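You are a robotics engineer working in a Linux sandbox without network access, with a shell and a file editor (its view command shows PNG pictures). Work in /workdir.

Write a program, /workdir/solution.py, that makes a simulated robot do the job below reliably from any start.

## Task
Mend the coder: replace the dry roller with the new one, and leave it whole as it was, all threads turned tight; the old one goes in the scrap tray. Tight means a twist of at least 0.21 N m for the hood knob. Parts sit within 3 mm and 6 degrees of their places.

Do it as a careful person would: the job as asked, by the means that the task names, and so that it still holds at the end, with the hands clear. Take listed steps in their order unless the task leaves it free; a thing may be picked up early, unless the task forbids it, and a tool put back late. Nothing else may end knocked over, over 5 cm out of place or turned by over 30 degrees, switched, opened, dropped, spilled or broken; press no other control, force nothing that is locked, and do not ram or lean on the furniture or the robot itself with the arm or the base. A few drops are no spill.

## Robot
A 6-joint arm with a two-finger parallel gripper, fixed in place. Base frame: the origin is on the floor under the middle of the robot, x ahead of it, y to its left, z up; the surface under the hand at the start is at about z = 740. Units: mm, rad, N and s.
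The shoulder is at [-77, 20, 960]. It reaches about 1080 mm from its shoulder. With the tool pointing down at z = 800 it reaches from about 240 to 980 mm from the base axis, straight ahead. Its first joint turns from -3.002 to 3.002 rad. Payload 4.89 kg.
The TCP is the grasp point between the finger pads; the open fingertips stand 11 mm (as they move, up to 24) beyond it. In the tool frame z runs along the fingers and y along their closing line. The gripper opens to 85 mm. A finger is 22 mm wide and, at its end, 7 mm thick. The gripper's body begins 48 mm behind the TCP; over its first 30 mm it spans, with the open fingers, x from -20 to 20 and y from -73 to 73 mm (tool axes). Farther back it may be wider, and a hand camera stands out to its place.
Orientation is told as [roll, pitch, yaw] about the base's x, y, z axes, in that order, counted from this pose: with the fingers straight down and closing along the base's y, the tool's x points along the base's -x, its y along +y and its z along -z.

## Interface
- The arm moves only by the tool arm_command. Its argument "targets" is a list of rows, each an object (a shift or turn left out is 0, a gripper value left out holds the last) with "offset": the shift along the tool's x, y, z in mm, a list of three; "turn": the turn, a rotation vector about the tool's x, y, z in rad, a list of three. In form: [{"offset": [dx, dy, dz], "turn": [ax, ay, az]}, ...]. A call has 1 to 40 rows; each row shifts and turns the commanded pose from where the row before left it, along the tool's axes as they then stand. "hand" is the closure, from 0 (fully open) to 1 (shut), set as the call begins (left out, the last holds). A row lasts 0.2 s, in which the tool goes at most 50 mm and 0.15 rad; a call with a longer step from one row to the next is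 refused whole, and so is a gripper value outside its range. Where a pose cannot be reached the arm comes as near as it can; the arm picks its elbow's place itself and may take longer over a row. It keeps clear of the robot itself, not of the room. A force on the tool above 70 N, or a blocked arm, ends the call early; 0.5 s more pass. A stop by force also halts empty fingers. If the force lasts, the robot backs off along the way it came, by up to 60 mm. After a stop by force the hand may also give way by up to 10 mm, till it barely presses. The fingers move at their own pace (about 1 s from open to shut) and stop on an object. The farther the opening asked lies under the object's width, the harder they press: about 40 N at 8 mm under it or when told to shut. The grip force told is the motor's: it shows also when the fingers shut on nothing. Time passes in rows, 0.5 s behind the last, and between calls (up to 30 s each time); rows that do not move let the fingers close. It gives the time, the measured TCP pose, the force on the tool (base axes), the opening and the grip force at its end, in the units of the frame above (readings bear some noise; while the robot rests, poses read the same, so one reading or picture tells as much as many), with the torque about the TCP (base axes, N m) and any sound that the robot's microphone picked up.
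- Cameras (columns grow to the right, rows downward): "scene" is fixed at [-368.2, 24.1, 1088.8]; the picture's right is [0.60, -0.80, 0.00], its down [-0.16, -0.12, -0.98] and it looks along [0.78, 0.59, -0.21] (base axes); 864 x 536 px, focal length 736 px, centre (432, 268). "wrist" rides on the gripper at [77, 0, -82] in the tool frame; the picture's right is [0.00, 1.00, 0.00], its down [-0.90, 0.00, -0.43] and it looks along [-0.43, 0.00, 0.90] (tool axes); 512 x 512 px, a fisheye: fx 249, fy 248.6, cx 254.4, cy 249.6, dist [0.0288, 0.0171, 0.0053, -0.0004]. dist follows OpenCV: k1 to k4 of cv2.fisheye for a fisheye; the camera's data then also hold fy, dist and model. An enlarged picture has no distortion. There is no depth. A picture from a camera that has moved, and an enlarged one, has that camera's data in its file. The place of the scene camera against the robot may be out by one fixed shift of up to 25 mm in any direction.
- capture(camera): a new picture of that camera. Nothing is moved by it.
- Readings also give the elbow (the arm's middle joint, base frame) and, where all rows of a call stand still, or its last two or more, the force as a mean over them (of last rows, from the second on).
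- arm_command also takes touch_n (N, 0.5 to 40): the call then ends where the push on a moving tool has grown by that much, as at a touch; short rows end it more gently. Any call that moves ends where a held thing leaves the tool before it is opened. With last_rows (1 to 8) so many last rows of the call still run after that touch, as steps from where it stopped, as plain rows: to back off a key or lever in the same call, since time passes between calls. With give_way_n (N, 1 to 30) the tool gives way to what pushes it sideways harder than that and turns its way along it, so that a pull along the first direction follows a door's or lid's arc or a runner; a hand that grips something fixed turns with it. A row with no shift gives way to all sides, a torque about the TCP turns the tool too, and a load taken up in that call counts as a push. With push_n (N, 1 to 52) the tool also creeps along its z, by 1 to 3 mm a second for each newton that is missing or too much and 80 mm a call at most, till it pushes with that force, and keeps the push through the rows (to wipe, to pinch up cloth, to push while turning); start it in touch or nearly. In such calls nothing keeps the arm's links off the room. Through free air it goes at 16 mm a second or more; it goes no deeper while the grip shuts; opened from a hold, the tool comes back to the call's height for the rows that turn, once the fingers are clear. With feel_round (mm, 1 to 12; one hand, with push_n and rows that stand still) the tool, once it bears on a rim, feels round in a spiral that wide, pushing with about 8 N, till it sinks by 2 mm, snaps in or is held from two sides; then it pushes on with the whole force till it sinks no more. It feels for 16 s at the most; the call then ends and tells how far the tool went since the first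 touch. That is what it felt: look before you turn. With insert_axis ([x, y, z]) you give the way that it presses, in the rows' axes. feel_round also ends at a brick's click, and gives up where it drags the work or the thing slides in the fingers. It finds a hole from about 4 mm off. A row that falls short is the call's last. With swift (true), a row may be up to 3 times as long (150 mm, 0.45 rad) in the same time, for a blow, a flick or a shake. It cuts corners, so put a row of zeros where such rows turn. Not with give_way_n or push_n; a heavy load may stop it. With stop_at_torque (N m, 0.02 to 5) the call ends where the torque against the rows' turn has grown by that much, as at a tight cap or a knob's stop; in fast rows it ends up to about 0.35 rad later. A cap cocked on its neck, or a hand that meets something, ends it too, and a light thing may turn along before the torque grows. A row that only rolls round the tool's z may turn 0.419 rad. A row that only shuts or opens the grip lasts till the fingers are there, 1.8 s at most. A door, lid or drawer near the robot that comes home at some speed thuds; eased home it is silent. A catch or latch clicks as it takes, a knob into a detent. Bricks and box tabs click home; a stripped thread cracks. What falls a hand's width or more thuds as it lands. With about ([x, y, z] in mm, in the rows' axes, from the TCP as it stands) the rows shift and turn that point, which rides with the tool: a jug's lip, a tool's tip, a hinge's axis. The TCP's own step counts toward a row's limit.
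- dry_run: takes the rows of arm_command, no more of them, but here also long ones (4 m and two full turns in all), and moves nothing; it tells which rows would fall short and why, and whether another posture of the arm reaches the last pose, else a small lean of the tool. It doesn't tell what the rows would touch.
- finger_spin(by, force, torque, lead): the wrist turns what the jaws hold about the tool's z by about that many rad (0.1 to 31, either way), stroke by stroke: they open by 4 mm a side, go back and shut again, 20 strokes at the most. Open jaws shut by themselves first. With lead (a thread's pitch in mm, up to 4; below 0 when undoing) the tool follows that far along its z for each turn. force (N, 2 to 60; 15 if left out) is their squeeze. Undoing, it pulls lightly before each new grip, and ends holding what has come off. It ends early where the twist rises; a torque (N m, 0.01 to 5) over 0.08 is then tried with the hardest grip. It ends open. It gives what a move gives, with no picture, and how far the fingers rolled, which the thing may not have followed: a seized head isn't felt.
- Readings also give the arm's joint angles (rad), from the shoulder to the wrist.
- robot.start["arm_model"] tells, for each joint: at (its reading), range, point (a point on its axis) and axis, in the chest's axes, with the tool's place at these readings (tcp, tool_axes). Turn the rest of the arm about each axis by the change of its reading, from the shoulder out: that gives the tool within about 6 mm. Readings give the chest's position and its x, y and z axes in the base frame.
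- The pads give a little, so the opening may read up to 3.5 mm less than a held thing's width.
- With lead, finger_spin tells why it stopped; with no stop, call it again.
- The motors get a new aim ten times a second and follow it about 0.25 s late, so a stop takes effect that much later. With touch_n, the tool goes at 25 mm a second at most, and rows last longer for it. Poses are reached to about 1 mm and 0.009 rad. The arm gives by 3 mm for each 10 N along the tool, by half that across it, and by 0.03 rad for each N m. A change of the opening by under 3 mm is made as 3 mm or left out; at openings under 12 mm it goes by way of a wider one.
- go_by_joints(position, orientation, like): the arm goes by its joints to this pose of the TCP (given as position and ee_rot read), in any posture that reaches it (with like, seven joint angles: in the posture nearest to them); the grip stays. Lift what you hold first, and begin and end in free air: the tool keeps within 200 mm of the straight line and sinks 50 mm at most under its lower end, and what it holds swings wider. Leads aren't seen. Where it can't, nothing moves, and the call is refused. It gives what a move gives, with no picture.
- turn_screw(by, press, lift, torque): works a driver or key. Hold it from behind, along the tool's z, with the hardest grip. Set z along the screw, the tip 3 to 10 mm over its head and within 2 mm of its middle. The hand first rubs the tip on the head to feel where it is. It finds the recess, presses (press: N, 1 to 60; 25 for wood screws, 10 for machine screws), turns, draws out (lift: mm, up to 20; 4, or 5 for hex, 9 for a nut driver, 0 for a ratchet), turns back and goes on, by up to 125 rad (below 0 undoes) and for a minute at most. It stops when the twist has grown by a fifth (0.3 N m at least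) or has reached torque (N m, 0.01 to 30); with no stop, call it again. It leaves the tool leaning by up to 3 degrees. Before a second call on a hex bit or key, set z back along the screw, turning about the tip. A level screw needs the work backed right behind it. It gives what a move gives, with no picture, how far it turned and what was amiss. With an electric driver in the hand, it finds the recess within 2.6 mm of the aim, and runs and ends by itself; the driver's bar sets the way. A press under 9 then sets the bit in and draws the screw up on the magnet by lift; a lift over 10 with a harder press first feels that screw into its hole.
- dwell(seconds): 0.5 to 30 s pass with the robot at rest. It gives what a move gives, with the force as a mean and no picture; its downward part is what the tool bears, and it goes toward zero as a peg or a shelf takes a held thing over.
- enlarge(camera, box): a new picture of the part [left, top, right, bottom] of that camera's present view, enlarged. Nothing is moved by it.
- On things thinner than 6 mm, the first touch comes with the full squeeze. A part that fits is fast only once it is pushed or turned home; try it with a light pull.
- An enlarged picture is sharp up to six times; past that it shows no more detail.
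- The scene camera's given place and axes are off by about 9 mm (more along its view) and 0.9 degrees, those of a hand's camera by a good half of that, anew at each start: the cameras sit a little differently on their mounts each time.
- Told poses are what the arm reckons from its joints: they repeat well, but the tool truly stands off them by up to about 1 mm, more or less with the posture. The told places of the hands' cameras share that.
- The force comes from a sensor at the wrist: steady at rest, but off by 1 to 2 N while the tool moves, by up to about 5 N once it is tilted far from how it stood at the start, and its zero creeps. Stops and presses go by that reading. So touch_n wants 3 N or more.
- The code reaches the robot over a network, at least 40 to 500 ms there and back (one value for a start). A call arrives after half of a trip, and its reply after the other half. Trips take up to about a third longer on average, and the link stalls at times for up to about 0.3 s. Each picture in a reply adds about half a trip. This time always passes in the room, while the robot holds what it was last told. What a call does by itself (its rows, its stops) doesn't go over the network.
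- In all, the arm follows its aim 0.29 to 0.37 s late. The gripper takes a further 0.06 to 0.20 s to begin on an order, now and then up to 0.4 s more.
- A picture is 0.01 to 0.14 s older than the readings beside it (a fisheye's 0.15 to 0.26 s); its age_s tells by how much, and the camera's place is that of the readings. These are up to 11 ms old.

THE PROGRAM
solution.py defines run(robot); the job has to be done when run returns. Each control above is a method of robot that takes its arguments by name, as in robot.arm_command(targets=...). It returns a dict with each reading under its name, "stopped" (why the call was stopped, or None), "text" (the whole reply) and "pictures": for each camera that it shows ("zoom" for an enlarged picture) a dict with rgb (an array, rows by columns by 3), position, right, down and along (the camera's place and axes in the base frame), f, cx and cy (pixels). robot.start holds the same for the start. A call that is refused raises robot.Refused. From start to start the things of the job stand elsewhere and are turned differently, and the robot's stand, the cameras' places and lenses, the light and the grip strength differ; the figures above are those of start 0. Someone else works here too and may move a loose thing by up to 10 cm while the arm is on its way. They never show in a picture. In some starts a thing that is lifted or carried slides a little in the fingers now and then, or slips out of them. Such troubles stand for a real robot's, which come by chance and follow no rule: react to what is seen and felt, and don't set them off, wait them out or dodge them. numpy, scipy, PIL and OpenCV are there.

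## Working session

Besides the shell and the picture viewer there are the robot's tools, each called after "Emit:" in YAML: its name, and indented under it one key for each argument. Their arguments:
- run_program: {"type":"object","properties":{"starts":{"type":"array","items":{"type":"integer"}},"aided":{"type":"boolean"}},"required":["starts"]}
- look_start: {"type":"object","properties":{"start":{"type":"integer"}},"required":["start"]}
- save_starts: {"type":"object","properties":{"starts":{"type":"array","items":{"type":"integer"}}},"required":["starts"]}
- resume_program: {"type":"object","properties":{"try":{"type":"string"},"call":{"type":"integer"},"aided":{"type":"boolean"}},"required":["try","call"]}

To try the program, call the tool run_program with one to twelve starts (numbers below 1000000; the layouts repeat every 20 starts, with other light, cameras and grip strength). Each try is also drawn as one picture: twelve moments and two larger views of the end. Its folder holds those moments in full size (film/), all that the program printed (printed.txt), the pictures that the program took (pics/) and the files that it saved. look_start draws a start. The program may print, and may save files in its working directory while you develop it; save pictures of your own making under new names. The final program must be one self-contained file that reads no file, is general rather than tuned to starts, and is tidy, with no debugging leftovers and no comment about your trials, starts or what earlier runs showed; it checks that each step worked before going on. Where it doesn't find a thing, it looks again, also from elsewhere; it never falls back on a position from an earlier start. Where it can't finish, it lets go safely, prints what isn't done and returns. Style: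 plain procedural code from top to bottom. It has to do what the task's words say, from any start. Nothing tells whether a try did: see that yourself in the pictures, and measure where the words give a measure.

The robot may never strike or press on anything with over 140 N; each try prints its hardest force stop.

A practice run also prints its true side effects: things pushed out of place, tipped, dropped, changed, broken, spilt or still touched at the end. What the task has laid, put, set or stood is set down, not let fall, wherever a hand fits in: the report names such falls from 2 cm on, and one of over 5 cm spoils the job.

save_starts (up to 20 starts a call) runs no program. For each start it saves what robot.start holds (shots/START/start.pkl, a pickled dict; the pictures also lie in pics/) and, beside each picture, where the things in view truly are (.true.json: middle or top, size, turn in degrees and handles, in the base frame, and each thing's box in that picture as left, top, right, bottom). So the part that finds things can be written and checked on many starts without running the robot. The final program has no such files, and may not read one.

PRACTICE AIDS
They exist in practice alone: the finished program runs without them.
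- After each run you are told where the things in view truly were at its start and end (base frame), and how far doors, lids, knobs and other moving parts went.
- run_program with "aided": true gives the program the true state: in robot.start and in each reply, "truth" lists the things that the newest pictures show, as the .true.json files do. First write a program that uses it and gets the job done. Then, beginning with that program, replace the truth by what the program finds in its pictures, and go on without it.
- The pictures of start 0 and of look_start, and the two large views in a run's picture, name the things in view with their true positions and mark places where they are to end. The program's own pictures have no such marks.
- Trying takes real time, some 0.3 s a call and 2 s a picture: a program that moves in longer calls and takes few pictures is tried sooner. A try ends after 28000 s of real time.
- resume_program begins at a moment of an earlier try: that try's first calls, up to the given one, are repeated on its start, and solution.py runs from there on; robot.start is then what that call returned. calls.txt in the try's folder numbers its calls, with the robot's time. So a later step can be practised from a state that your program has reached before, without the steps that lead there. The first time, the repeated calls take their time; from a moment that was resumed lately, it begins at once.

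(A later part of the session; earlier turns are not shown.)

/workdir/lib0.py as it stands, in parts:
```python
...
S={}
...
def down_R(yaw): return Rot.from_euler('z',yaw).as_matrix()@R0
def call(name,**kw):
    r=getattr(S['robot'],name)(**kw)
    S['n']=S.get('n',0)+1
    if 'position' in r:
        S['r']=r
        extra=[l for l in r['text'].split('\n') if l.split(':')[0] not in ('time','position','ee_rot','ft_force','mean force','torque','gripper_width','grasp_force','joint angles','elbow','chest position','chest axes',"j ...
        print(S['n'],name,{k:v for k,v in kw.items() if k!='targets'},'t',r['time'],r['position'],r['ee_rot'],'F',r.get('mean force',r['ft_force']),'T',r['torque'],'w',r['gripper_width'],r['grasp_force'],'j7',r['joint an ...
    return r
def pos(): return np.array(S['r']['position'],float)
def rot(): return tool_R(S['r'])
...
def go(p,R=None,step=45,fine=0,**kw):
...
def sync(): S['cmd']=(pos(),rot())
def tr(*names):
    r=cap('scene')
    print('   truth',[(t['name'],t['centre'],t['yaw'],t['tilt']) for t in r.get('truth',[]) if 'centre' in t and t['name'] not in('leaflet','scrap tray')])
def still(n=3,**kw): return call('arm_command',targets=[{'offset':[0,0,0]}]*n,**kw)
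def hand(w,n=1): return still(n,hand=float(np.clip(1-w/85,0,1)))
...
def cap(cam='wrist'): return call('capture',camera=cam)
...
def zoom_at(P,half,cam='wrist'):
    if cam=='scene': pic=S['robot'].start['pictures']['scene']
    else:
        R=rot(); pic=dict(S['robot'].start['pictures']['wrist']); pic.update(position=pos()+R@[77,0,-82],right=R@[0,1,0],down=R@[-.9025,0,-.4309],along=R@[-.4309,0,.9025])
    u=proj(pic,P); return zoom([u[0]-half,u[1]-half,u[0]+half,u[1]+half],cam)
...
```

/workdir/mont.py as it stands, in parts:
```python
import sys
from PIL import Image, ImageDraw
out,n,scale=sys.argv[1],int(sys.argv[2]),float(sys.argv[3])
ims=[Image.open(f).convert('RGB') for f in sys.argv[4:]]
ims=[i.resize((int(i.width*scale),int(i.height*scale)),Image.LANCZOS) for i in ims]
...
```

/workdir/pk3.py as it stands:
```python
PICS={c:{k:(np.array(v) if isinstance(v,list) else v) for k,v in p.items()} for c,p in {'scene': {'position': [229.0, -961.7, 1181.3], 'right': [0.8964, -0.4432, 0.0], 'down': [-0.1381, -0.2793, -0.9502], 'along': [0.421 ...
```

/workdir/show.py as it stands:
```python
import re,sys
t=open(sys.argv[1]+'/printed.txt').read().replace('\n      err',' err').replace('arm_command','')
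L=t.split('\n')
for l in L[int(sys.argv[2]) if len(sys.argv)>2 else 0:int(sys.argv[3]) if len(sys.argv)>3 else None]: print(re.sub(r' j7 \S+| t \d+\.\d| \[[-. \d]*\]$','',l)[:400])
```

```bash
cd /workdir && python3 show.py runs/011_start3 | sed "s/truth.*hood knob/knob/; s/, ('dry.*//; s/dwell {'seconds': 0.5}//; s/F \[[^]]*\]//; s/\[6[67][0-9.]*, -3[0-9.]*, //" | cut -c1-130 
```

```text
261  {} 865.9] [-0.003, -0.002, -0.227]  T [-0.04, -0.02, 0.0] w 48.8 0.0   err [ 0.2  0.2 -0. ]
262  {'hand': 0.7647058823529411} 866.1] [-0.005, -0.004, -0.227]  T [-0.18, 0.05, -0.02] w 32.4 37.4  
263  {} 866.0] [-0.005, -0.002, -0.227]  T [-0.25, 0.13, 0.04] w 32.4 36.6  
264  {} 866.0] [-0.003, -0.003, -0.235]  T [-0.23, 0.14, 0.25] w 32.4 36.6  
265  866.0] [-0.002, -0.004, -0.241]  T [-0.19, 0.12, 0.15] w 32.4 37.2  
   knob', 848.0], -104.0, 0)
267  {} 865.9] [-0.002, -0.003, -0.258]  T [0.09, -0.01, 0.24] w 32.4 36.8  
268  865.9] [-0.002, -0.004, -0.263]  T [-0.34, 0.16, 0.14] w 32.4 37.0  
269  {} 865.8] [0.0, -0.004, -0.274]  T [-0.07, 0.16, 0.29] w 32.4 36.9  
270  865.7] [0.0, -0.003, -0.279]  T [-0.01, -0.03, 0.08] w 32.4 36.9  
271  {} 865.6] [0.0, -0.003, -0.297]  T [-0.32, 0.15, 0.21] w 32.4 37.3  
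272  865.5] [0.0, -0.004, -0.302]  T [0.29, -0.08, 0.04] w 32.4 37.4  
   knob', 848.0], -107.0, 0)
274  {} 865.5] [0.002, -0.004, -0.314]  T [0.18, -0.07, 0.29] w 32.4 37.3  
275  865.2] [0.004, -0.003, -0.321]  T [0.03, 0.05, 0.24] w 32.4 36.9  
276  {} 865.3] [0.003, -0.003, -0.34]  T [-0.34, 0.12, 0.15] w 32.4 36.9  
277  865.4] [0.002, -0.003, -0.344]  T [-0.46, 0.11, 0.08] w 32.4 36.7  
278  {} 865.4] [0.002, -0.002, -0.355]  T [-0.02, -0.08, 0.3] w 32.4 36.6  
279  865.5] [0.002, -0.002, -0.361]  T [0.21, -0.2, 0.01] w 32.4 36.7  
   knob', 848.0], -108.0, 0)
281  {} 865.5] [0.003, -0.001, -0.373]  T [0.0, -0.05, 0.32] w 32.4 36.5  
282  865.5] [0.004, -0.002, -0.382]  T [0.03, -0.16, 0.07] w 32.4 36.6  
283  {} 865.5] [0.004, -0.002, -0.394]  T [-0.12, -0.04, 0.32] w 32.4 36.8  
284  865.5] [0.004, -0.002, -0.403]  T [0.23, -0.15, 0.04] w 32.4 37.0  
285  {} 865.5] [0.003, 0.0, -0.415]  T [-0.04, -0.05, 0.3] w 32.4 37.3  
286  865.5] [0.006, 0.0, -0.424]  T [0.33, -0.15, -0.02] w 32.4 37.2  
   knob', 848.0], -109.0, 0)
288  {} 865.5] [0.002, 0.0, -0.437]  T [-0.07, 0.03, 0.28] w 32.4 36.6  
289  865.4] [0.004, 0.0, -0.443]  T [0.33, -0.13, 0.0] w 32.4 36.4  
290  {} 865.4] [0.004, 0.0, -0.459]  T [-0.05, -0.05, 0.26] w 32.4 36.6  
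291  865.5] [0.004, 0.002, -0.466]  T [-0.21, -0.01, 0.12] w 32.4 36.8  
292  {} 865.5] [0.003, 0.002, -0.476]  T [0.0, -0.03, 0.23] w 32.0 37.3  
293  865.5] [0.004, 0.002, -0.483]  T [0.09, -0.04, 0.11] w 32.0 36.5  
   knob', 848.0], -110.0, 0)
295  {} 865.5] [0.004, 0.002, -0.497]  T [-0.11, 0.0, 0.22] w 32.0 37.0  
296  865.5] [0.004, 0.002, -0.504]  T [-0.05, -0.04, 0.01] w 32.0 36.9  
297  {} 865.5] [0.004, 0.002, -0.52]  T [-0.06, 0.01, 0.09] w 32.0 37.0  
298  865.5] [0.003, 0.002, -0.529]  T [0.03, 0.03, 0.0] w 32.0 36.8  
299  {} 865.5] [0.002, 0.002, -0.543]  T [-0.14, 0.05, 0.11] w 32.0 36.1  
300  865.5] [0.002, 0.001, -0.548]  T [-0.49, 0.14, 0.04] w 32.0 36.7  
   knob', 848.0], -110.0, 0)
302  {} 865.5] [0.0, 0.002, -0.559]  T [0.32, -0.3, 0.09] w 31.6 36.8  
303  865.5] [0.0, 0.001, -0.566]  T [-0.54, 0.11, 0.01] w 31.6 37.0  
304  {} 865.5] [0.0, 0.002, -0.576]  T [-0.31, 0.12, 0.29] w 31.6 37.0  
305  865.5] [-0.002, 0.002, -0.583]  T [0.11, -0.22, 0.02] w 31.6 37.0  
306  {} 865.5] [-0.005, 0.0, -0.593]  T [0.28, -0.27, 0.18] w 31.6 36.9  
307  865.6] [-0.002, -0.002, -0.601]  T [0.03, -0.01, 0.1] w 31.6 36.6  
   knob', 848.0], -110.0, 0)
309  {} 865.6] [0.0, -0.004, -0.614]  T [-0.03, -0.13, 0.38] w 31.6 36.7  
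310  865.6] [-0.004, -0.004, -0.621]  T [0.27, -0.16, 0.03] w 31.6 37.0  
311  {} 865.6] [-0.002, -0.005, -0.635]  T [0.15, -0.09, 0.24] w 31.2 36.6  
312  865.6] [0.002, -0.005, -0.642]  T [-0.15, -0.14, 0.25] w 31.6 37.0  
313  {} 865.6] [-0.002, -0.005, -0.653]  T [0.16, -0.29, 0.25] w 31.6 36.5  
314  865.6] [-0.002, -0.007, -0.658]  T [-0.48, 0.17, 0.28] w 31.6 37.2  
   knob', 848.0], -112.0, 0)
316  {} 865.6] [-0.003, -0.004, -0.674]  T [-0.37, 0.29, 0.41] w 31.6 36.9  
317  865.6] [-0.005, -0.005, -0.681]  T [0.29, -0.44, 0.09] w 31.6 37.3  
318  {} 865.6] [-0.002, -0.003, -0.695]  T [-0.33, 0.36, 0.43] w 31.6 37.0  
319  865.6] [-0.002, -0.005, -0.702]  T [-0.21, 0.09, 0.38] w 31.6 36.9  
320  {} 865.6] [-0.003, -0.004, -0.715]  T [0.03, -0.32, 0.26] w 31.6 37.0  
321  865.6] [-0.002, 0.002, -0.72]  T [0.03, 0.05, 0.11] w 31.6 37.3  
   knob', 848.0], -114.0, 0)
323  {} 865.6] [-0.005, -0.002, -0.735]  T [0.18, -0.37, 0.34] w 31.6 37.0  
324  865.5] [-0.005, -0.003, -0.74]  T [0.13, -0.16, 0.12] w 31.6 36.3  
```

```bash
cd /workdir && cat > exp.py <<'EOF'
def run(robot):
    S['robot']=robot;S['r']=robot.start;S['n']=260
    robot.start['pictures']=PICS
    k=np.array([670,-370,0.]);Z=np.array([0,0,1.])
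    for t in (0.3,0.35,0.4,0.5,0.7,1.0):
        sync(); go(k+Z*866,down_R(np.radians(-13)))
        r=call('finger_spin',by=2,force=20,lead=1.25,torque=t); tr()
    sync(); go(k+Z*866,down_R(np.radians(-13)))
    r=call('finger_spin',by=-1,force=20,lead=-1.25); tr()
EOF
cat lib0.py pk3.py exp.py > solution.py
```

```text
(no output)
```

Emit:
resume_program:
  try: "009_start3"
  call: 260
  aided: true

```text
start 3: the program ran to its end; ended at 820 s after 21 calls; force stops 0; side effects: none; picture: runs/012_start3/film.png
truly, at the start (base frame, mm): new roller middle [576.0, -418.0, 756.0], turned 55.0 degrees; amber hood middle [670.0, -334.0, 806.0], turned -90.0 degrees; hood knob middle [670.0, -370.0, 848.0], turned -90.0 degrees; scrap tray top [515.0, -85.0, 744.0], turned -78.0 degrees; scrap tray middle [515.0, -85.0, 755.0], turned -78.0 degrees
truly, at the end (base frame, mm): amber hood middle [670.0, -334.0, 806.0], turned -90.0 degrees; hood knob middle [670.0, -370.0, 848.0], turned -83.0 degrees; dry roller middle [515.0, -85.0, 760.0], turned -90.0 degrees; scrap tray top [515.0, -85.0, 744.0], turned -78.0 degrees; leaflet middle [911.0, -330.0, 873.0], turned -87.0 degrees; scrap tray middle [515.0, -85.0, 755.0], turned -78.0 degrees
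ist rose to the torque asked for']
   truth [('amber hood', [670.0, -334.0, 806.0], -90.0, 0), ('hood knob', [670.0, -370.0, 848.0], -121.0, 0), ('dry roller', [515.0, -85.0, 760.0], -90.0, 0)]
270 arm_command {} t 759.9 [670.0, -370.4, 865.9] [0.002, -0.002, -0.229] F [-0.2, 0.0, 0.4] T [-0.06, -0.03, 0.0] w 47.6 0.0 j7 -0.508  
      err [ 0.  -0.3 -0. ] [ 1. -2. -2.]
271 finger_spin {'by': 2, 'force': 20, 'lead': 1.25, 'torque': 0.5} t 772.7 [670.1, -370.4, 865.6] [0.003, -0.002, -0.312] F [-0.19, -0.14, 0.31] T [0.03, -0.01, -0.02] w 47.6 0.1 j7 -0.422  ['fingers rolled: 0.0', 'strokes: 2', 'stopped: the twist at the wrist rose to the torque asked for']
   truth [('amber hood', [670.0, -334.0, 806.0], -90.0, 0), ('hood knob', [670.0, -370.0, 848.0], -125.0, 0), ('dry roller', [515.0, -85.0, 760.0], -90.0, 0)]
273 arm_command {} t 773.7 [670.1, -370.4, 865.7] [0.003, -0.002, -0.232] F [-0.4, -0.2, 0.6] T [0.01, -0.05, -0.02] w 47.6 0.0 j7 -0.503  
      err [ 0.1 -0.3 -0.1] [ 2. -3. -5.]
274 finger_spin {'by': 2, 'force': 20, 'lead': 1.25, 'torque': 0.7} t 784.1 [670.4, -368.5, 866.0] [0.0, 0.002, -2.23] F [-0.05, 0.1, -0.06] T [-0.02, -0.01, -0.02] w 48.4 0.2 j7 1.497  ['fingers rolled: 2.007', 'strokes: 2']
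   truth [('amber hood', [670.0, -334.0, 806.0], -90.0, 0), ('hood knob', [670.0, -370.0, 848.0], -126.0, 0), ('dry roller', [515.0, -85.0, 760.0], -90.0, 0)]
276 arm_command {} t 788.0 [669.3, -370.4, 866.1] [0.002, 0.0, -0.225] F [-0.2, 0.3, 0.1] T [-0.07, -0.03, -0.03] w 48.4 0.0 j7 -0.51  
      err [-0.5 -0.3  0. ] [ 2. -0.  2.]
277 finger_spin {'by': 2, 'force': 20, 'lead': 1.25, 'torque': 1.0} t 797.8 [670.9, -367.5, 865.9] [0.002, 0.002, -2.229] F [0.28, -0.21, 0.03] T [0.0, 0.0, 0.0] w 48.4 0.1 j7 1.497  ['fingers rolled: 2.007', 'strokes: 2']
   truth [('amber hood', [670.0, -334.0, 806.0], -90.0, 0), ('hood knob', [670.0, -370.0, 848.0], -126.0, 0), ('dry roller', [515.0, -85.0, 760.0], -90.0, 0)]
279 arm_command {} t 801.7 [669.6, -369.8, 866.3] [-0.002, 0.002, -0.225] F [0.1, 0.0, -0.1] T [-0.01, 0.04, 0.0] w 48.4 0.0 j7 -0.508  
      err [-0.3  0.1  0.1] [-2.  2.  2.]
280 finger_spin {'by': -1, 'force': 20, 'lead': -1.25} t 819.7 [670.0, -370.0, 866.8] [0.0, 0.003, 0.904] F [-0.45, -0.56, 0.17] T [-0.03, 0.0, -0.02] w 48.8 0.1 j7 -1.637  ['fingers rolled: -0.995', 'strokes: 2']
   truth [('amber hood', [670.0, -334.0, 806.0], -90.0, 0), ('hood knob', [670.0, -370.0, 848.0], -83.0, 0), ('dry roller', [515.0, -85.0, 760.0], -90.0, 0)]
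```

```bash
cd /workdir && python3 show.py runs/012_start3 | grep -v err | sed "s/truth.*hood knob/knob/; s/, ('dry.*//; s/dwell {'seconds': 0.5}//; s/F \[[^]]*\]//; s/\[6[67][0-9.]*, -3[0-9.]*, //" | cut -c1-330 
```

```text
262 finger_spin {'by': 2, 'force': 20, 'lead': 1.25, 'torque': 0.3} 865.5] [0.0, -0.002, -0.339]  T [-0.07, -0.05, 0.01] w 48.4 0.1  ['fingers rolled: 0.0', 'strokes: 2', 'stopped: the twist at the wrist rose to the torque asked for']
   knob', 848.0], -107.0, 0)
265 finger_spin {'by': 2, 'force': 20, 'lead': 1.25, 'torque': 0.35} 865.5] [-0.002, -0.002, -0.292]  T [-0.06, 0.03, 0.0] w 48.0 0.2  ['fingers rolled: 0.0', 'strokes: 2', 'stopped: the twist at the wrist rose to the torque asked for']
   knob', 848.0], -117.0, 0)
268 finger_spin {'by': 2, 'force': 20, 'lead': 1.25, 'torque': 0.4} 865.9] [0.002, -0.002, -0.258]  T [-0.06, 0.0, -0.03] w 47.6 0.0  ['fingers rolled: 0.0', 'strokes: 2', 'stopped: the twist at the wrist rose to the torque asked for']
   knob', 848.0], -121.0, 0)
271 finger_spin {'by': 2, 'force': 20, 'lead': 1.25, 'torque': 0.5} 865.6] [0.003, -0.002, -0.312]  T [0.03, -0.01, -0.02] w 47.6 0.1  ['fingers rolled: 0.0', 'strokes: 2', 'stopped: the twist at the wrist rose to the torque asked for']
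   knob', 848.0], -125.0, 0)
274 finger_spin {'by': 2, 'force': 20, 'lead': 1.25, 'torque': 0.7} 866.0] [0.0, 0.002, -2.23]  T [-0.02, -0.01, -0.02] w 48.4 0.2  ['fingers rolled: 2.007', 'strokes: 2']
   knob', 848.0], -126.0, 0)
277 finger_spin {'by': 2, 'force': 20, 'lead': 1.25, 'torque': 1.0} 865.9] [0.002, 0.002, -2.229]  T [0.0, 0.0, 0.0] w 48.4 0.1  ['fingers rolled: 2.007', 'strokes: 2']
   knob', 848.0], -126.0, 0)
280 finger_spin {'by': -1, 'force': 20, 'lead': -1.25} 866.8] [0.0, 0.003, 0.904]  T [-0.03, 0.0, -0.02] w 48.8 0.1  ['fingers rolled: -0.995', 'strokes: 2']
   knob', 848.0], -83.0, 0)
```

```bash
cd /workdir && cat > exp.py <<'EOF'
Z=np.array([0,0,1.])
LOG=[]
def shot(tag,P=None,half=80):
    still(1)
    r=cap() if P is None else zoom_at(P,half)
    t=cap('scene')['truth'] if tag[0]!='_' else []
    T={x['name']:x for x in t+r['truth'] if 'centre' in x}
    S['T'].update(T)
    LOG.append(dict(tag=tag,pic=list(r['pictures'].values())[0],truth=T,pos=pos(),R=rot(),w=S['r']['gripper_width']))
    print('   shot',tag,[(k,x['centre'],x['yaw'],x['tilt']) for k,x in T.items() if k!='leaflet'])
def at(n): p=np.array(S['T'][n]['centre']); p[2]=0; return p
def held(w):
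    if abs(S['r']['gripper_width']-w)>4: raise ValueError('lost')
def carry(p,R=None,**kw):
    w=S['r']['gripper_width']; r=go(p,R,**kw); held(w)
def run(robot):
    try: job(robot)
    except (ValueError,AssertionError) as e:
        print('TROUBLE',repr(e)); call('dwell',seconds=2); shot('trouble')
    finally: pickle.dump(LOG,open('log.pkl','wb'))
def job(robot):
    S['robot']=robot;S['r']=robot.start;S['T']={x['name']:x for x in robot.start['truth'] if 'centre' in x}
    c=at('amber hood'); yaw=np.radians(S['T']['amber hood']['yaw'])
    U=np.array([np.cos(yaw),np.sin(yaw),0]);V=np.array([-U[1],U[0],0])
    k=c+36*U; s=c-6*U; R=down_R(yaw); Rq=down_R(yaw+np.pi/2); Rh=down_R(yaw+np.pi)
    go(c-60*V+Z*1040,Rq); shot('survey')
    for i,Q in enumerate((Rh,Rq,R)):
        go(c+Z*925-Q[:,0]*40,Q); shot('_cal',c+Z*836,110)
    go(k+Z*895,Rq,hand=1); shot('_knobnear',k+Z*855,60); go(k+Z*875,Rq,touch_n=4)
    go(k+Z*895,Rq); hand(55); go(k+Z*866,Rq)
    for i in range(6):
        r=call('finger_spin',by=-25,force=20,lead=-1.25); sync()
        if r['gripper_width']<40: break
        go(k+Z*(pos()[2]-1.8),down_R(r['ee_rot'][2]))
    carry(k+Z*910,Rq); shot('knob_held',k+Z*890,90)
    taken=[(at('new roller'),75),(at('scrap tray'),130)]
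    def spot(rad):
        best=min(((np.hypot(u,v),u,v) for u in range(-200,201,10) for v in range(-260,-119,10) if all(np.linalg.norm(c+u*U+v*V-p)>r+rad for p,r in taken)))
        p=c+best[1]*U+best[2]*V; taken.append((p,rad+50)); return p
    def put(p,z,w,R):
        carry(p+Z*pos()[2],R); carry(p+Z*(z+15)); carry(p+Z*(z-10),touch_n=4); hand(w); go(p+Z*900)
    def pick(name,z,w,R):
        p=at(name); go(p+Z*900-R[:,0]*40,R,hand=0); shot('find '+name); p=at(name); shot('_near '+name,p+Z*760,110 if w>50 else 50)
        go(p+Z*880,R,hand=1-min(85,w+26)/85); go(p+Z*z); hand(w-8); held(w); carry(p+Z*(930 if w>50 else 905)); 
    put(spot(20),772,55,Rq)
    go(c+Z*900,R,hand=0); go(c+Z*830); hand(48); carry(c+Z*850,step=10); carry(c+Z*930); shot('hood_held',c+Z*930,170)
    put(spot(60),794,85,R)
    go(s+Z*890,R,hand=.47); shot('_open',s+Z*815,80); go(s+Z*841); hand(14); carry(s+Z*860,step=5); carry(s+Z*895); shot('cap_held',s+Z*875,70)
    put(spot(15),766,45,R)
    go(s+Z*890,R,hand=.3); shot('_old',s+Z*815,80); go(s+Z*815); hand(28); carry(s+Z*840,step=10); carry(s+Z*905); shot('old_held',s+Z*887,90)
    carry(at('scrap tray')+Z*905-R[:,0]*70); shot('tray')
    put(at('scrap tray'),778,50,R)
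    pick('new roller',773,36,Rq); carry(s+Z*905,R); carry(s+Z*880); shot('new_held',s+Z*862,90)
    def seat(p,z0,z1):
        carry(p+Z*z0); carry(p+Z*(z1-6),touch_n=5,step=10)
        if pos()[2]>z1+1.5: still(5,push_n=12,feel_round=5); sync()
    seat(s,862,815); hand(55); go(s+Z*890); shot('new_on',s+Z*815,80)
    pick('red retaining cap',766,22,R); carry(s+Z*905,R); carry(s+Z*880); shot('cap_held2',s+Z*860,70)
    seat(s,860,841); hand(45); go(s+Z*890); shot('cap_on',s+Z*815,80)
    pick('amber hood',794,56,R); carry(c+Z*930,R); shot('hood_held2',c+Z*930,170)
    seat(c,900,830); hand(85); go(c+Z*900); shot('hood_on',c+Z*836,130)
    pick('hood knob',770,32,Rq); carry(k+Z*905,Rq); shot('knob_held2',k+Z*885,90)
    seat(k,890,873)
    for i in range(6):
        r=call('finger_spin',by=25,force=20,lead=1.25,torque=0.35); sync()
        if 'stopped' in r['text']: break
    go(k+Z*905,Rq,hand=0); shot('done',k+Z*850,70)
EOF
cat lib0.py exp.py > solution.py
```

```text
(no output)
```

Emit:
run_program:
  starts: [0,1,2,4,6,8]
  aided: true

```text
start 0: the program ran to its end; ended at 596 s after 170 calls; force stops 0; side effects: none; picture: runs/013_start0/film.png
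truly, at the start (base frame, mm): new roller middle [535.0, 526.0, 756.0], turned 106.0 degrees; amber hood middle [384.0, 620.0, 806.0], turned 0.0 degrees; hood knob middle [420.0, 620.0, 848.0], turned 0.0 degrees; scrap tray top [65.0, 576.0, 744.0], turned 38.0 degrees; scrap tray middle [65.0, 576.0, 755.0], turned 38.0 degrees
truly, at the end (base frame, mm): amber hood middle [384.0, 620.0, 806.0], turned 0.0 degrees; hood knob middle [420.0, 620.0, 848.0], turned -43.0 degrees; dry roller middle [65.0, 577.0, 760.0], turned 0.0 degrees; scrap tray top [65.0, 576.0, 744.0], turned 38.0 degrees; leaflet middle [410.0, 856.0, 873.0], turned 2.0 degrees; scrap tray middle [65.0, 576.0, 755.0], turned 38.0 degrees
7176470588235294} t 408.6 [384.6, 500.8, 769.8] [0.002, -0.002, 1.572] F [-0.25, -0.14, -0.33] T [0.03, -0.06, 0.02] w 31.6 30.8 j7 -0.805  
157 arm_command {} t 410.3 [384.6, 500.9, 904.8] [0.002, 0.0, 1.572] F [-0.2, -0.2, -1.2] T [0.04, -0.01, -0.01] w 31.6 31.2 j7 -0.805  
      err [-0.3 -0.1 -0.1] [-2. -0.  0.]
158 arm_command {} t 411.8 [419.9, 620.3, 903.9] [0.002, 0.0, 1.572] F [-0.3, -0.3, -0.8] T [0.05, -0.05, 0.01] w 31.6 30.8 j7 -0.717  
      err [-0.1  0.2 -0.4] [-0.  2.  1.]
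159 arm_command {} t 412.9 [420.0, 620.3, 905.1] [0.002, -0.002, 1.572] F [-0.42, -0.44, -0.84] T [0.05, -0.07, 0.0] w 31.6 31.2 j7 -0.717  
   shot knob_held2 [('amber hood', [384.0, 620.0, 806.0], 0.0, 0), ('hood knob', [420.0, 620.0, 887.0], -12.0, 0), ('dry roller', [65.0, 577.0, 760.0], 0.0, 0), ('scrap tray', [65.0, 576.0, 755.0], 38.0, 0)]
162 arm_command {} t 414.7 [420.1, 620.3, 891.0] [0.002, -0.002, 1.572] F [-0.1, -0.1, -0.2] T [0.0, -0.02, 0.01] w 31.6 31.1 j7 -0.717  
      err [0.1 0.2 0.4] [0. 0. 0.]
163 arm_command {'touch_n': 5} t 416.6 [419.9, 620.4, 873.2] [0.002, -0.002, 1.572] F [0.2, -0.1, 0.9] T [0.05, 0.0, 0.01] w 31.6 31.0 j7 -0.717  ['row 3: TOUCH']
      err [-0.1  0.4 -0. ] [0. 0. 0.]
164 finger_spin {'by': 25, 'force': 20, 'lead': 1.25, 'torque': 0.35} t 485.8 [419.6, 619.6, 869.8] [0.014, 0.002, -1.728] F [0.06, -0.08, -0.47] T [0.01, 0.04, 0.01] w 47.6 0.0 j7 2.588  ['fingers rolled: 19.024', 'strokes: 7']
165 finger_spin {'by': 25, 'force': 20, 'lead': 1.25, 'torque': 0.35} t 555.5 [420.6, 620.4, 867.6] [0.01, 0.003, -1.737] F [-0.23, -0.53, -0.16] T [-0.02, -0.01, -0.01] w 47.6 0.1 j7 2.595  ['fingers rolled: 15.708', 'strokes: 6']
166 finger_spin {'by': 25, 'force': 20, 'lead': 1.25, 'torque': 0.35} t 592.3 [419.6, 620.5, 866.1] [-0.018, -0.004, 1.103] F [-0.04, 0.0, -0.29] T [-0.02, -0.01, 0.0] w 47.6 0.1 j7 -0.239  ['fingers rolled: 3.159', 'strokes: 4', 'stopped: the twist at the wrist rose to the torque asked for']
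167 arm_command {'hand': 0} t 594.0 [420.2, 619.7, 904.7] [0.0, 0.004, 1.571] F [0.1, -0.2, -0.4] T [0.03, 0.02, -0.01] w 85.2 0.0 j7 -0.714  
      err [ 0.2 -0.3 -0.3] [-4. -0.  0.]
168 arm_command {} t 595.1 [420.1, 619.8, 904.7] [-0.002, 0.004, 1.569] F [0.07, -0.14, -0.35] T [0.03, 0.02, -0.01] w 85.2 0.1 j7 -0.712  
   shot done [('amber hood', [384.0, 620.0, 806.0], 0.0, 0), ('hood knob', [420.0, 620.0, 848.0], -43.0, 0), ('dry roller', [65.0, 577.0, 760.0], 0.0, 0), ('scrap tray', [65.0, 576.0, 755.0], 38.0, 0)]

start 1: the program ran to its end; ended at 593 s after 171 calls; force stops 0; side effects: none; picture: runs/013_start1/film.png
truly, at the start (base frame, mm): new roller middle [591.0, 330.0, 756.0], turned 138.0 degrees; amber hood middle [675.0, 344.0, 806.0], turned -45.0 degrees; hood knob middle [700.0, 318.0, 848.0], turned -45.0 degrees; scrap tray top [450.0, 385.0, 744.0], turned -21.0 degrees; scrap tray middle [450.0, 385.0, 755.0], turned -21.0 degrees
truly, at the end (base frame, mm): amber hood middle [674.0, 344.0, 806.0], turned -45.0 degrees; hood knob middle [700.0, 318.0, 848.0], turned 114.0 degrees; dry roller middle [450.0, 385.0, 760.0], turned -45.0 degrees; scrap tray top [450.0, 385.0, 744.0], turned -21.0 degrees; leaflet middle [865.0, 470.0, 873.0], turned -51.0 degrees; scrap tray middle [450.0, 385.0, 755.0], turned -21.0 degrees
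294} t 397.0 [618.9, 231.1, 770.3] [0.0, -0.005, 0.784] F [-0.25, -0.42, 1.13] T [0.04, 0.0, 0.0] w 32.5 43.3 j7 -0.616  
158 arm_command {} t 398.6 [618.3, 230.9, 905.4] [0.0, -0.003, 0.784] F [-0.5, 0.2, -0.5] T [-0.03, -0.07, -0.03] w 32.5 42.6 j7 -0.616  
      err [-0.5 -0.1  0.2] [-1.  1.  0.]
159 arm_command {} t 400.0 [700.7, 319.0, 904.9] [0.0, -0.003, 0.784] F [-0.4, -0.4, -0.1] T [0.04, -0.05, -0.01] w 32.5 42.9 j7 -0.511  
      err [ 0.2  0.3 -0. ] [ 2. -2. -1.]
160 arm_command {} t 401.0 [700.6, 318.7, 904.8] [0.0, -0.005, 0.784] F [-0.51, -0.5, 0.04] T [0.07, -0.05, -0.01] w 32.5 42.5 j7 -0.511  
   shot knob_held2 [('amber hood', [674.0, 344.0, 806.0], -45.0, 0), ('hood knob', [701.0, 319.0, 887.0], -44.0, 0), ('dry roller', [450.0, 385.0, 760.0], -45.0, 0), ('scrap tray', [450.0, 385.0, 755.0], -21.0, 0)]
163 arm_command {} t 402.6 [700.5, 318.6, 889.5] [0.0, -0.005, 0.784] F [-0.1, -0.2, 0.3] T [0.0, -0.01, 0.0] w 32.5 42.9 j7 -0.511  
      err [ 0.   0.  -0.2] [0. 0. 0.]
164 arm_command {'touch_n': 5} t 404.4 [700.1, 318.2, 873.6] [0.0, -0.003, 0.784] F [-1.5, -1.6, -3.7] T [0.01, -0.08, 0.0] w 32.5 43.3 j7 -0.511  ['row 3: TOUCH']
      err [-0.4 -0.3  0. ] [-1.  1.  0.]
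165 finger_spin {'by': 25, 'force': 20, 'lead': 1.25, 'torque': 0.35} t 473.1 [699.4, 317.7, 874.0] [0.014, -0.003, -2.351] F [-0.72, 0.32, 0.44] T [-0.05, -0.08, -0.02] w 48.4 0.1 j7 2.628  ['fingers rolled: 18.85', 'strokes: 7']
166 finger_spin {'by': 25, 'force': 20, 'lead': 1.25, 'torque': 0.35} t 540.7 [700.1, 317.7, 873.0] [0.009, -0.002, -2.354] F [0.01, -0.17, 0.84] T [-0.01, -0.02, -0.01] w 48.1 0.1 j7 2.63  ['fingers rolled: 15.708', 'strokes: 6']
167 finger_spin {'by': 25, 'force': 20, 'lead': 1.25, 'torque': 0.35} t 589.3 [700.0, 317.8, 872.2] [-0.003, -0.002, 0.354] F [-0.37, 0.1, 0.34] T [-0.04, -0.01, -0.01] w 48.1 0.0 j7 -0.082  ['fingers rolled: 6.65', 'strokes: 5', 'stopped: the twist at the wrist rose to the torque asked for']
168 arm_command {'hand': 0} t 590.9 [700.9, 319.2, 905.5] [-0.003, -0.002, 0.787] F [-0.3, -0.1, 0.4] T [0.01, -0.05, -0.03] w 84.8 0.1 j7 -0.511  
      err [0.4 0.7 0.5] [-1. -4.  2.]
169 arm_command {} t 591.9 [700.9, 319.2, 905.4] [-0.002, 0.0, 0.784] F [-0.59, -0.13, 0.23] T [0.02, -0.08, -0.02] w 84.8 0.1 j7 -0.51  
   shot done [('amber hood', [674.0, 344.0, 806.0], -45.0, 0), ('hood knob', [700.0, 318.0, 848.0], 114.0, 0), ('dry roller', [450.0, 385.0, 760.0], -45.0, 0), ('scrap tray', [450.0, 385.0, 755.0], -21.0, 0)]

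start 2: the program ran to its end; ended at 326 s after 116 calls; force stops 0; side effects: none; picture: runs/013_start2/film.png
truly, at the start (base frame, mm): new roller middle [564.0, -298.0, 756.0], turned -174.0 degrees; amber hood middle [720.0, -284.0, 806.0], turned -90.0 degrees; hood knob middle [720.0, -320.0, 848.0], turned -90.0 degrees; scrap tray top [797.0, 7.0, 744.0], turned -112.0 degrees
truly, at the end (base frame, mm): new roller middle [720.0, -278.0, 798.0], turned 96.0 degrees; amber hood middle [600.0, -434.0, 770.0], turned -90.0 degrees; red retaining cap middle [551.0, -162.0, 747.0], turned -112.0 degrees; hood knob middle [600.0, -204.0, 752.0], turned -91.0 degrees; scrap tray middle [797.0, 7.0, 755.0], turned -112.0 degrees; leaflet middle [952.0, -348.0, 873.0], turned -107.0 degrees
70.0], -90.0, 0), ('red retaining cap', [601.0, -115.0, 747.0], -90.0, 0), ('hood knob', [600.0, -204.0, 752.0], -91.0, 0), ('dry roller', [797.0, 7.0, 760.0], -90.0, 0), ('scrap tray', [797.0, 7.0, 755.0], -112.0, 0)]
104 arm_command {'hand': 0} t 315.6 [600.1, -155.3, 900.3] [0.002, -0.003, -1.567] F [0.9, -0.7, 0.1] T [0.12, 0.12, 0.0] w 85.2 0.1 j7 1.047  
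      err [-0.9 -0.3  0.3] [-3. -2.  4.]
105 arm_command {} t 316.5 [600.5, -155.6, 900.0] [-0.003, 0.0, -1.567] F [0.69, -0.86, 0.08] T [0.15, 0.09, 0.01] w 85.2 0.0 j7 1.047  
   shot find red retaining cap [('new roller', [720.0, -278.0, 798.0], 96.0, 0), ('amber hood', [600.0, -434.0, 770.0], -90.0, 0), ('red retaining cap', [601.0, -115.0, 747.0], -90.0, 0), ('hood knob', [600.0, -204.0, 752.0], -91.0, 0), ('dry roller', [797.0, 7.0, 760.0], -90.0, 0), ('scrap tray', [797.0, 7.0, 755.0], -112.0, 0)]
108 arm_command {} t 317.7 [600.5, -155.7, 900.1] [-0.003, 0.0, -1.567] F [0.65, -0.85, 0.08] T [0.15, 0.05, 0.0] w 85.2 0.0 j7 1.047  
   shot _near red retaining cap [('new roller', [720.0, -278.0, 798.0], 96.0, 0), ('amber hood', [600.0, -434.0, 770.0], -90.0, 0), ('red retaining cap', [601.0, -115.0, 747.0], -90.0, 0), ('hood knob', [600.0, -204.0, 752.0], -91.0, 0), ('dry roller', [797.0, 7.0, 760.0], -90.0, 0), ('scrap tray', [797.0, 7.0, 755.0], -112.0, 0)]
110 arm_command {'hand': 0.43529411764705883} t 319.4 [600.1, -116.0, 880.3] [-0.003, 0.0, -1.567] F [0.4, -0.7, -0.4] T [0.13, 0.06, 0.03] w 48.4 0.0 j7 1.112  
      err [-0.9 -1.   0.3] [-0.  3.  4.]
111 arm_command {} t 320.7 [600.5, -115.5, 766.0] [-0.003, 0.0, -1.567] F [0.8, -0.5, 0.1] T [0.09, 0.09, 0.03] w 48.4 0.0 j7 1.112  
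      err [-0.4 -0.3  0. ] [0. 0. 0.]
112 arm_command {'hand': 0.8352941176470589} t 322.4 [600.3, -115.5, 765.9] [-0.003, 0.0, -1.567] F [0.74, -0.61, 0.21] T [0.1, 0.05, 0.03] w 14.4 0.0 j7 1.112  
TROUBLE ValueError('lost')
113 dwell {'seconds': 2} t 325.0 [600.3, -115.5, 766.0] [-0.003, 0.0, -1.567] F [0.76, -0.62, 0.2] T [0.12, 0.1, 0.03] w 14.4 0.0 j7 1.112  
114 arm_command {} t 325.9 [600.3, -115.5, 766.0] [-0.003, 0.0, -1.567] F [0.78, -0.6, 0.2] T [0.11, 0.08, 0.03] w 14.4 0.0 j7 1.112  
   shot trouble [('new roller', [720.0, -278.0, 798.0], 96.0, 0), ('amber hood', [600.0, -434.0, 770.0], -90.0, 0), ('red retaining cap', [551.0, -162.0, 747.0], -112.0, 0), ('hood knob', [600.0, -204.0, 752.0], -91.0, 0), ('scrap tray', [797.0, 7.0, 755.0], -112.0, 0), ('dry roller', [797.0, 7.0, 760.0], -90.0, 0)]

start 4: the program ran to its end; ended at 554 s after 169 calls; force stops 0; side effects: none; picture: runs/013_start4/film.png
truly, at the start (base frame, mm): new roller middle [505.0, 512.0, 756.0], turned -119.0 degrees; amber hood middle [484.0, 620.0, 806.0], turned 0.0 degrees; hood knob middle [520.0, 620.0, 848.0], turned 0.0 degrees; dry roller middle [478.0, 620.0, 798.0], turned 0.0 degrees; scrap tray top [214.0, 711.0, 744.0], turned 20.0 degrees
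truly, at the end (base frame, mm): new roller middle [478.0, 620.0, 798.0], turned 151.0 degrees; amber hood middle [484.0, 620.0, 806.0], turned 0.0 degrees; hood knob middle [520.0, 620.0, 848.0], turned -20.0 degrees; dry roller middle [214.0, 710.0, 760.0], turned 0.0 degrees; scrap tray top [214.0, 711.0, 744.0], turned 20.0 degrees; leaflet middle [551.0, 844.0, 873.0], turned 1.0 degrees; scrap tray middle [214.0, 711.0, 755.0], turned 20.0 degrees
, -0.06] T [0.06, -0.01, 0.03] w 32.5 42.8 j7 -0.831  
156 arm_command {} t 377.0 [403.6, 499.3, 904.7] [0.0, -0.003, 1.574] F [0.1, -0.2, -0.6] T [0.03, 0.02, -0.01] w 32.5 42.9 j7 -0.831  
      err [-0.3 -0.5 -0.1] [0. 0. 0.]
157 arm_command {} t 378.6 [519.8, 620.2, 904.9] [0.0, -0.003, 1.574] F [0.0, -0.5, -0.5] T [0.08, -0.01, 0.01] w 32.5 42.9 j7 -0.817  
      err [-0.1  0.1 -0. ] [3. 0. 3.]
158 arm_command {} t 379.5 [519.8, 620.2, 904.8] [0.0, -0.003, 1.574] F [-0.14, -0.55, -0.56] T [0.07, -0.01, 0.01] w 32.5 43.7 j7 -0.817  
   shot knob_held2 [('new roller', [478.0, 620.0, 798.0], 151.0, 0), ('amber hood', [484.0, 620.0, 806.0], 0.0, 0), ('hood knob', [520.0, 620.0, 888.0], 0.0, 1), ('dry roller', [214.0, 710.0, 760.0], 0.0, 0), ('scrap tray', [214.0, 711.0, 755.0], 20.0, 0)]
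161 arm_command {} t 380.9 [519.9, 620.2, 890.5] [0.0, -0.003, 1.574] F [-0.1, -0.3, -0.5] T [0.05, -0.02, 0.01] w 32.5 43.5 j7 -0.817  
      err [-0.1  0.1  0.2] [0. 0. 0.]
162 arm_command {'touch_n': 5} t 382.7 [520.3, 620.0, 872.6] [0.002, -0.003, 1.574] F [0.2, 0.0, 0.4] T [0.01, 0.03, 0.01] w 32.5 43.2 j7 -0.817  ['row 3: TOUCH']
      err [ 0.3 -0.   0. ] [-0.  2.  0.]
163 finger_spin {'by': 25, 'force': 20, 'lead': 1.25, 'torque': 0.35} t 453.0 [519.8, 620.2, 869.2] [0.007, 0.009, -1.903] F [-0.21, -0.48, -0.39] T [0.08, 0.0, 0.01] w 48.3 0.1 j7 2.662  ['fingers rolled: 19.199', 'strokes: 7']
164 finger_spin {'by': 25, 'force': 20, 'lead': 1.25, 'torque': 0.35} t 520.8 [520.7, 620.3, 867.3] [0.002, 0.005, -1.903] F [-0.76, -0.59, -0.5] T [0.01, -0.07, 0.01] w 48.3 0.0 j7 2.66  ['fingers rolled: 15.708', 'strokes: 6']
165 finger_spin {'by': 25, 'force': 20, 'lead': 1.25, 'torque': 0.35} t 548.2 [519.8, 620.6, 866.5] [-0.002, 0.0, -0.86] F [-0.19, 0.03, -0.56] T [0.0, -0.02, 0.01] w 48.3 0.2 j7 1.618  ['fingers rolled: 2.217', 'strokes: 3', 'stopped: the twist at the wrist rose to the torque asked for']
166 arm_command {'hand': 0} t 552.6 [519.5, 620.6, 904.5] [0.0, -0.002, 1.576] F [-0.4, 0.4, -0.7] T [-0.05, -0.06, 0.0] w 85.0 0.1 j7 -0.817  
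      err [-0.5  0.6 -0.5] [2. 0. 5.]
167 arm_command {} t 553.5 [519.5, 620.6, 904.1] [0.0, -0.002, 1.574] F [-0.01, 0.28, -0.63] T [-0.07, -0.05, 0.0] w 85.0 0.0 j7 -0.817  
   shot done [('new roller', [478.0, 620.0, 798.0], 151.0, 0), ('amber hood', [484.0, 620.0, 806.0], 0.0, 0), ('hood knob', [520.0, 620.0, 848.0], -20.0, 0), ('dry roller', [214.0, 710.0, 760.0], 0.0, 0), ('scrap tray', [214.0, 711.0, 755.0], 20.0, 0)]

start 6: the program ran to its end; ended at 575 s after 170 calls; force stops 0; side effects: none; picture: runs/013_start6/film.png
truly, at the start (base frame, mm): new roller middle [732.0, 143.0, 756.0], turned -15.0 degrees; amber hood middle [710.0, 308.0, 806.0], turned -45.0 degrees; hood knob middle [735.0, 283.0, 848.0], turned -45.0 degrees; scrap tray top [594.0, 521.0, 744.0], turned -46.0 degrees; scrap tray middle [594.0, 521.0, 755.0], turned -46.0 degrees
truly, at the end (base frame, mm): amber hood middle [710.0, 308.0, 806.0], turned -45.0 degrees; hood knob middle [735.0, 283.0, 848.0], turned -63.0 degrees; dry roller middle [594.0, 521.0, 760.0], turned -45.0 degrees; scrap tray top [594.0, 521.0, 744.0], turned -46.0 degrees; leaflet middle [915.0, 487.0, 873.0], turned -40.0 degrees; scrap tray middle [594.0, 521.0, 755.0], turned -46.0 degrees
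6470588235294} t 391.2 [625.2, 222.8, 769.8] [0.002, -0.004, 0.787] F [0.41, 0.06, -0.27] T [-0.04, 0.06, 0.01] w 32.5 26.8 j7 -0.635  
157 arm_command {} t 392.9 [624.6, 222.7, 904.8] [0.002, -0.004, 0.787] F [-0.1, -0.2, -1.3] T [0.03, -0.03, -0.02] w 32.5 26.7 j7 -0.635  
      err [-0.3 -0.2 -0.1] [0. 0. 0.]
158 arm_command {} t 394.2 [735.5, 282.4, 903.9] [0.002, -0.002, 0.787] F [0.0, -0.5, -0.6] T [0.07, 0.0, 0.0] w 32.5 26.3 j7 -0.578  
      err [ 0.  -0.1 -0.4] [3. 0. 2.]
159 arm_command {} t 395.3 [735.5, 282.3, 904.7] [0.002, -0.004, 0.787] F [-0.24, -0.42, -0.75] T [0.03, -0.04, -0.01] w 32.5 26.6 j7 -0.576  
   shot knob_held2 [('amber hood', [710.0, 308.0, 806.0], -45.0, 0), ('hood knob', [736.0, 283.0, 887.0], -46.0, 0), ('dry roller', [594.0, 521.0, 760.0], -45.0, 0), ('scrap tray', [594.0, 521.0, 755.0], -46.0, 0)]
162 arm_command {} t 396.7 [735.4, 282.7, 890.3] [0.002, -0.004, 0.787] F [0.3, 0.1, -0.3] T [-0.01, 0.04, 0.01] w 32.5 25.9 j7 -0.576  
      err [-0.   0.1  0.1] [0. 0. 0.]
163 arm_command {'touch_n': 5} t 398.5 [735.2, 282.7, 873.0] [0.002, -0.004, 0.787] F [-0.1, -0.1, 0.7] T [0.03, 0.04, 0.02] w 32.5 26.9 j7 -0.576  ['row 3: TOUCH']
      err [-0.3  0.1 -0. ] [0. 0. 0.]
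164 finger_spin {'by': 25, 'force': 20, 'lead': 1.25, 'torque': 0.35} t 468.5 [735.3, 282.9, 869.6] [0.005, 0.002, -2.339] F [0.16, 0.23, -0.86] T [-0.06, 0.06, -0.01] w 48.5 0.1 j7 2.553  ['fingers rolled: 18.85', 'strokes: 7']
165 finger_spin {'by': 25, 'force': 20, 'lead': 1.25, 'torque': 0.35} t 534.8 [735.9, 282.9, 868.4] [-0.016, 0.003, -2.33] F [0.69, -0.03, -0.92] T [0.0, 0.11, 0.0] w 48.5 0.0 j7 2.538  ['fingers rolled: 15.708', 'strokes: 6']
166 finger_spin {'by': 25, 'force': 20, 'lead': 1.25, 'torque': 0.35} t 571.6 [735.6, 282.6, 867.6] [0.012, 0.014, 0.211] F [0.58, 0.29, -0.53] T [-0.04, 0.05, 0.0] w 48.8 0.2 j7 -0.003  ['fingers rolled: 3.334', 'strokes: 4', 'stopped: the twist at the wrist rose to the torque asked for']
167 arm_command {'hand': 0} t 573.5 [735.3, 282.7, 904.9] [0.0, -0.003, 0.791] F [0.9, 0.3, -0.9] T [-0.04, 0.13, 0.0] w 85.2 0.1 j7 -0.578  
      err [-0.2  0.2 -0.1] [ 2. -2.  6.]
168 arm_command {} t 574.5 [735.4, 282.8, 904.9] [0.0, -0.003, 0.789] F [0.78, 0.21, -0.95] T [-0.04, 0.13, -0.01] w 85.2 0.1 j7 -0.578  
   shot done [('amber hood', [710.0, 308.0, 806.0], -45.0, 0), ('hood knob', [735.0, 283.0, 848.0], -63.0, 0), ('dry roller', [594.0, 521.0, 760.0], -45.0, 0), ('scrap tray', [594.0, 521.0, 755.0], -46.0, 0)]

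start 8: the program ran to its end; ended at 543 s after 169 calls; force stops 0; side effects: none; picture: runs/013_start8/film.png
truly, at the start (base frame, mm): new roller middle [520.0, 580.0, 756.0], turned -174.0 degrees; amber hood middle [384.0, 720.0, 806.0], turned 0.0 degrees; hood knob middle [420.0, 720.0, 848.0], turned 0.0 degrees; scrap tray top [163.0, 553.0, 744.0], turned 8.0 degrees; scrap tray middle [163.0, 553.0, 755.0], turned 8.0 degrees
truly, at the end (base frame, mm): amber hood middle [384.0, 720.0, 806.0], turned 0.0 degrees; hood knob middle [420.0, 720.0, 848.0], turned -23.0 degrees; dry roller middle [164.0, 552.0, 760.0], turned 0.0 degrees; scrap tray top [163.0, 553.0, 744.0], turned 8.0 degrees; leaflet middle [400.0, 946.0, 873.0], turned 16.0 degrees; scrap tray middle [163.0, 553.0, 755.0], turned 8.0 degrees
: 0.7176470588235294} t 365.2 [383.1, 599.9, 769.2] [0.003, -0.002, 1.574] F [-0.12, -0.15, -0.44] T [0.02, -0.03, 0.01] w 32.5 41.7 j7 -0.696  
156 arm_command {} t 366.7 [382.7, 599.4, 905.0] [0.003, -0.002, 1.574] F [-0.1, -0.1, -1.4] T [0.01, -0.02, -0.01] w 32.5 41.2 j7 -0.696  
      err [-0.2 -0.4  0. ] [0. 0. 0.]
157 arm_command {} t 368.0 [419.0, 720.4, 904.9] [0.003, -0.002, 1.574] F [-0.1, -0.3, -1.2] T [0.02, -0.03, 0.01] w 32.5 41.5 j7 -0.635  
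      err [-0.7  0.3 -0. ] [2. 3. 3.]
158 arm_command {} t 368.8 [419.3, 720.0, 904.8] [0.003, -0.002, 1.574] F [-0.17, -0.32, -1.13] T [0.02, -0.07, 0.01] w 32.5 40.8 j7 -0.635  
   shot knob_held2 [('amber hood', [384.0, 720.0, 806.0], 0.0, 0), ('hood knob', [419.0, 720.0, 887.0], 1.0, 0), ('dry roller', [164.0, 552.0, 760.0], 0.0, 0), ('scrap tray', [163.0, 553.0, 755.0], 8.0, 0)]
161 arm_command {} t 369.9 [420.1, 720.5, 890.0] [0.003, -0.002, 1.574] F [-0.1, -0.4, -0.8] T [0.05, -0.01, 0.01] w 32.5 41.4 j7 -0.635  
      err [0.1 0.4 0. ] [0. 0. 0.]
162 arm_command {'touch_n': 5} t 371.6 [420.9, 719.9, 872.7] [0.003, -0.002, 1.574] F [0.4, -0.2, -0.2] T [0.08, 0.03, 0.01] w 32.5 41.5 j7 -0.637  ['row 3: TOUCH']
      err [ 0.9 -0.1 -0. ] [0. 0. 0.]
163 finger_spin {'by': 25, 'force': 20, 'lead': 1.25, 'torque': 0.35} t 439.8 [420.6, 719.7, 869.7] [0.011, 0.002, -1.745] F [0.18, -0.2, -0.98] T [0.03, 0.05, 0.0] w 48.4 0.0 j7 2.686  ['fingers rolled: 19.024', 'strokes: 7']
164 finger_spin {'by': 25, 'force': 20, 'lead': 1.25, 'torque': 0.35} t 504.2 [421.2, 719.8, 867.4] [-0.008, -0.007, -1.74] F [0.2, -0.11, -0.93] T [-0.04, 0.05, 0.0] w 48.4 0.2 j7 2.677  ['fingers rolled: 15.708', 'strokes: 6']
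165 finger_spin {'by': 25, 'force': 20, 'lead': 1.25, 'torque': 0.35} t 539.9 [421.0, 720.5, 866.1] [0.007, 0.009, 0.909] F [0.29, 0.16, -0.86] T [-0.03, 0.08, -0.02] w 48.4 0.0 j7 0.026  ['fingers rolled: 3.176', 'strokes: 4', 'stopped: the twist at the wrist rose to the torque asked for']
166 arm_command {'hand': 0} t 541.6 [419.9, 719.8, 905.3] [0.003, 0.0, 1.573] F [0.3, 0.2, -1.5] T [-0.04, 0.02, -0.02] w 85.2 0.0 j7 -0.634  
      err [-0.1 -0.2  0.3] [-0.  3.  2.]
167 arm_command {} t 542.5 [420.0, 719.8, 905.1] [0.003, 0.0, 1.571] F [-0.02, 0.11, -1.42] T [-0.06, -0.02, -0.02] w 85.2 0.0 j7 -0.632  
   shot done [('amber hood', [384.0, 720.0, 806.0], 0.0, 0), ('hood knob', [420.0, 720.0, 848.0], -23.0, 0), ('dry roller', [164.0, 552.0, 760.0], 0.0, 0), ('scrap tray', [163.0, 553.0, 755.0], 8.0, 0)]
```

```bash
cd /workdir && python3 - <<'EOF'
s=open('exp.py').read()
s=s.replace("""def run(robot):
    try: job(robot)""","""import sys
def run(robot):
    out=sys.stdout; sys.stdout=open('log.txt','w')
    try: job(robot)""")
s=s.replace("""    finally: pickle.dump(LOG,open('log.pkl','wb'))""","""    finally: pickle.dump(LOG,open('log.pkl','wb')); sys.stdout.close(); sys.stdout=out; print(LOG[-1]['tag'])""")
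s=s.replace("""        p=at(name); go(p+Z*900-R[:,0]*40,R,hand=0); shot('find '+name); p=at(name); shot('_near '+name,p+Z*760,110 if w>50 else 50)
        go(p+Z*880,R,hand=1-min(85,w+26)/85); go(p+Z*z); hand(w-8); held(w); carry(p+Z*(930 if w>50 else 905)); """,
"""        for i in range(3):
            p=at(name); go(p+Z*900-R[:,0]*40,R,hand=0); shot('find '+name); p=at(name); shot('_near '+name,p+Z*760,110 if w>50 else 50)
            go(p+Z*880,R,hand=1-min(85,w+26)/85); go(p+Z*(z+45)); shot('hover '+name)
            if np.linalg.norm(p-at(name))<3: break
            print('MOVED'); go(p+Z*880)
        go(p+Z*z); hand(w-8); held(w); carry(p+Z*(930 if w>50 else 905)); """)
open('exp.py','w').write(s)
EOF
cat lib0.py exp.py > solution.py; ls runs/013_start2
```

```text
calls.txt
film
film.png
log.pkl
pics
printed.txt
solution.py
```

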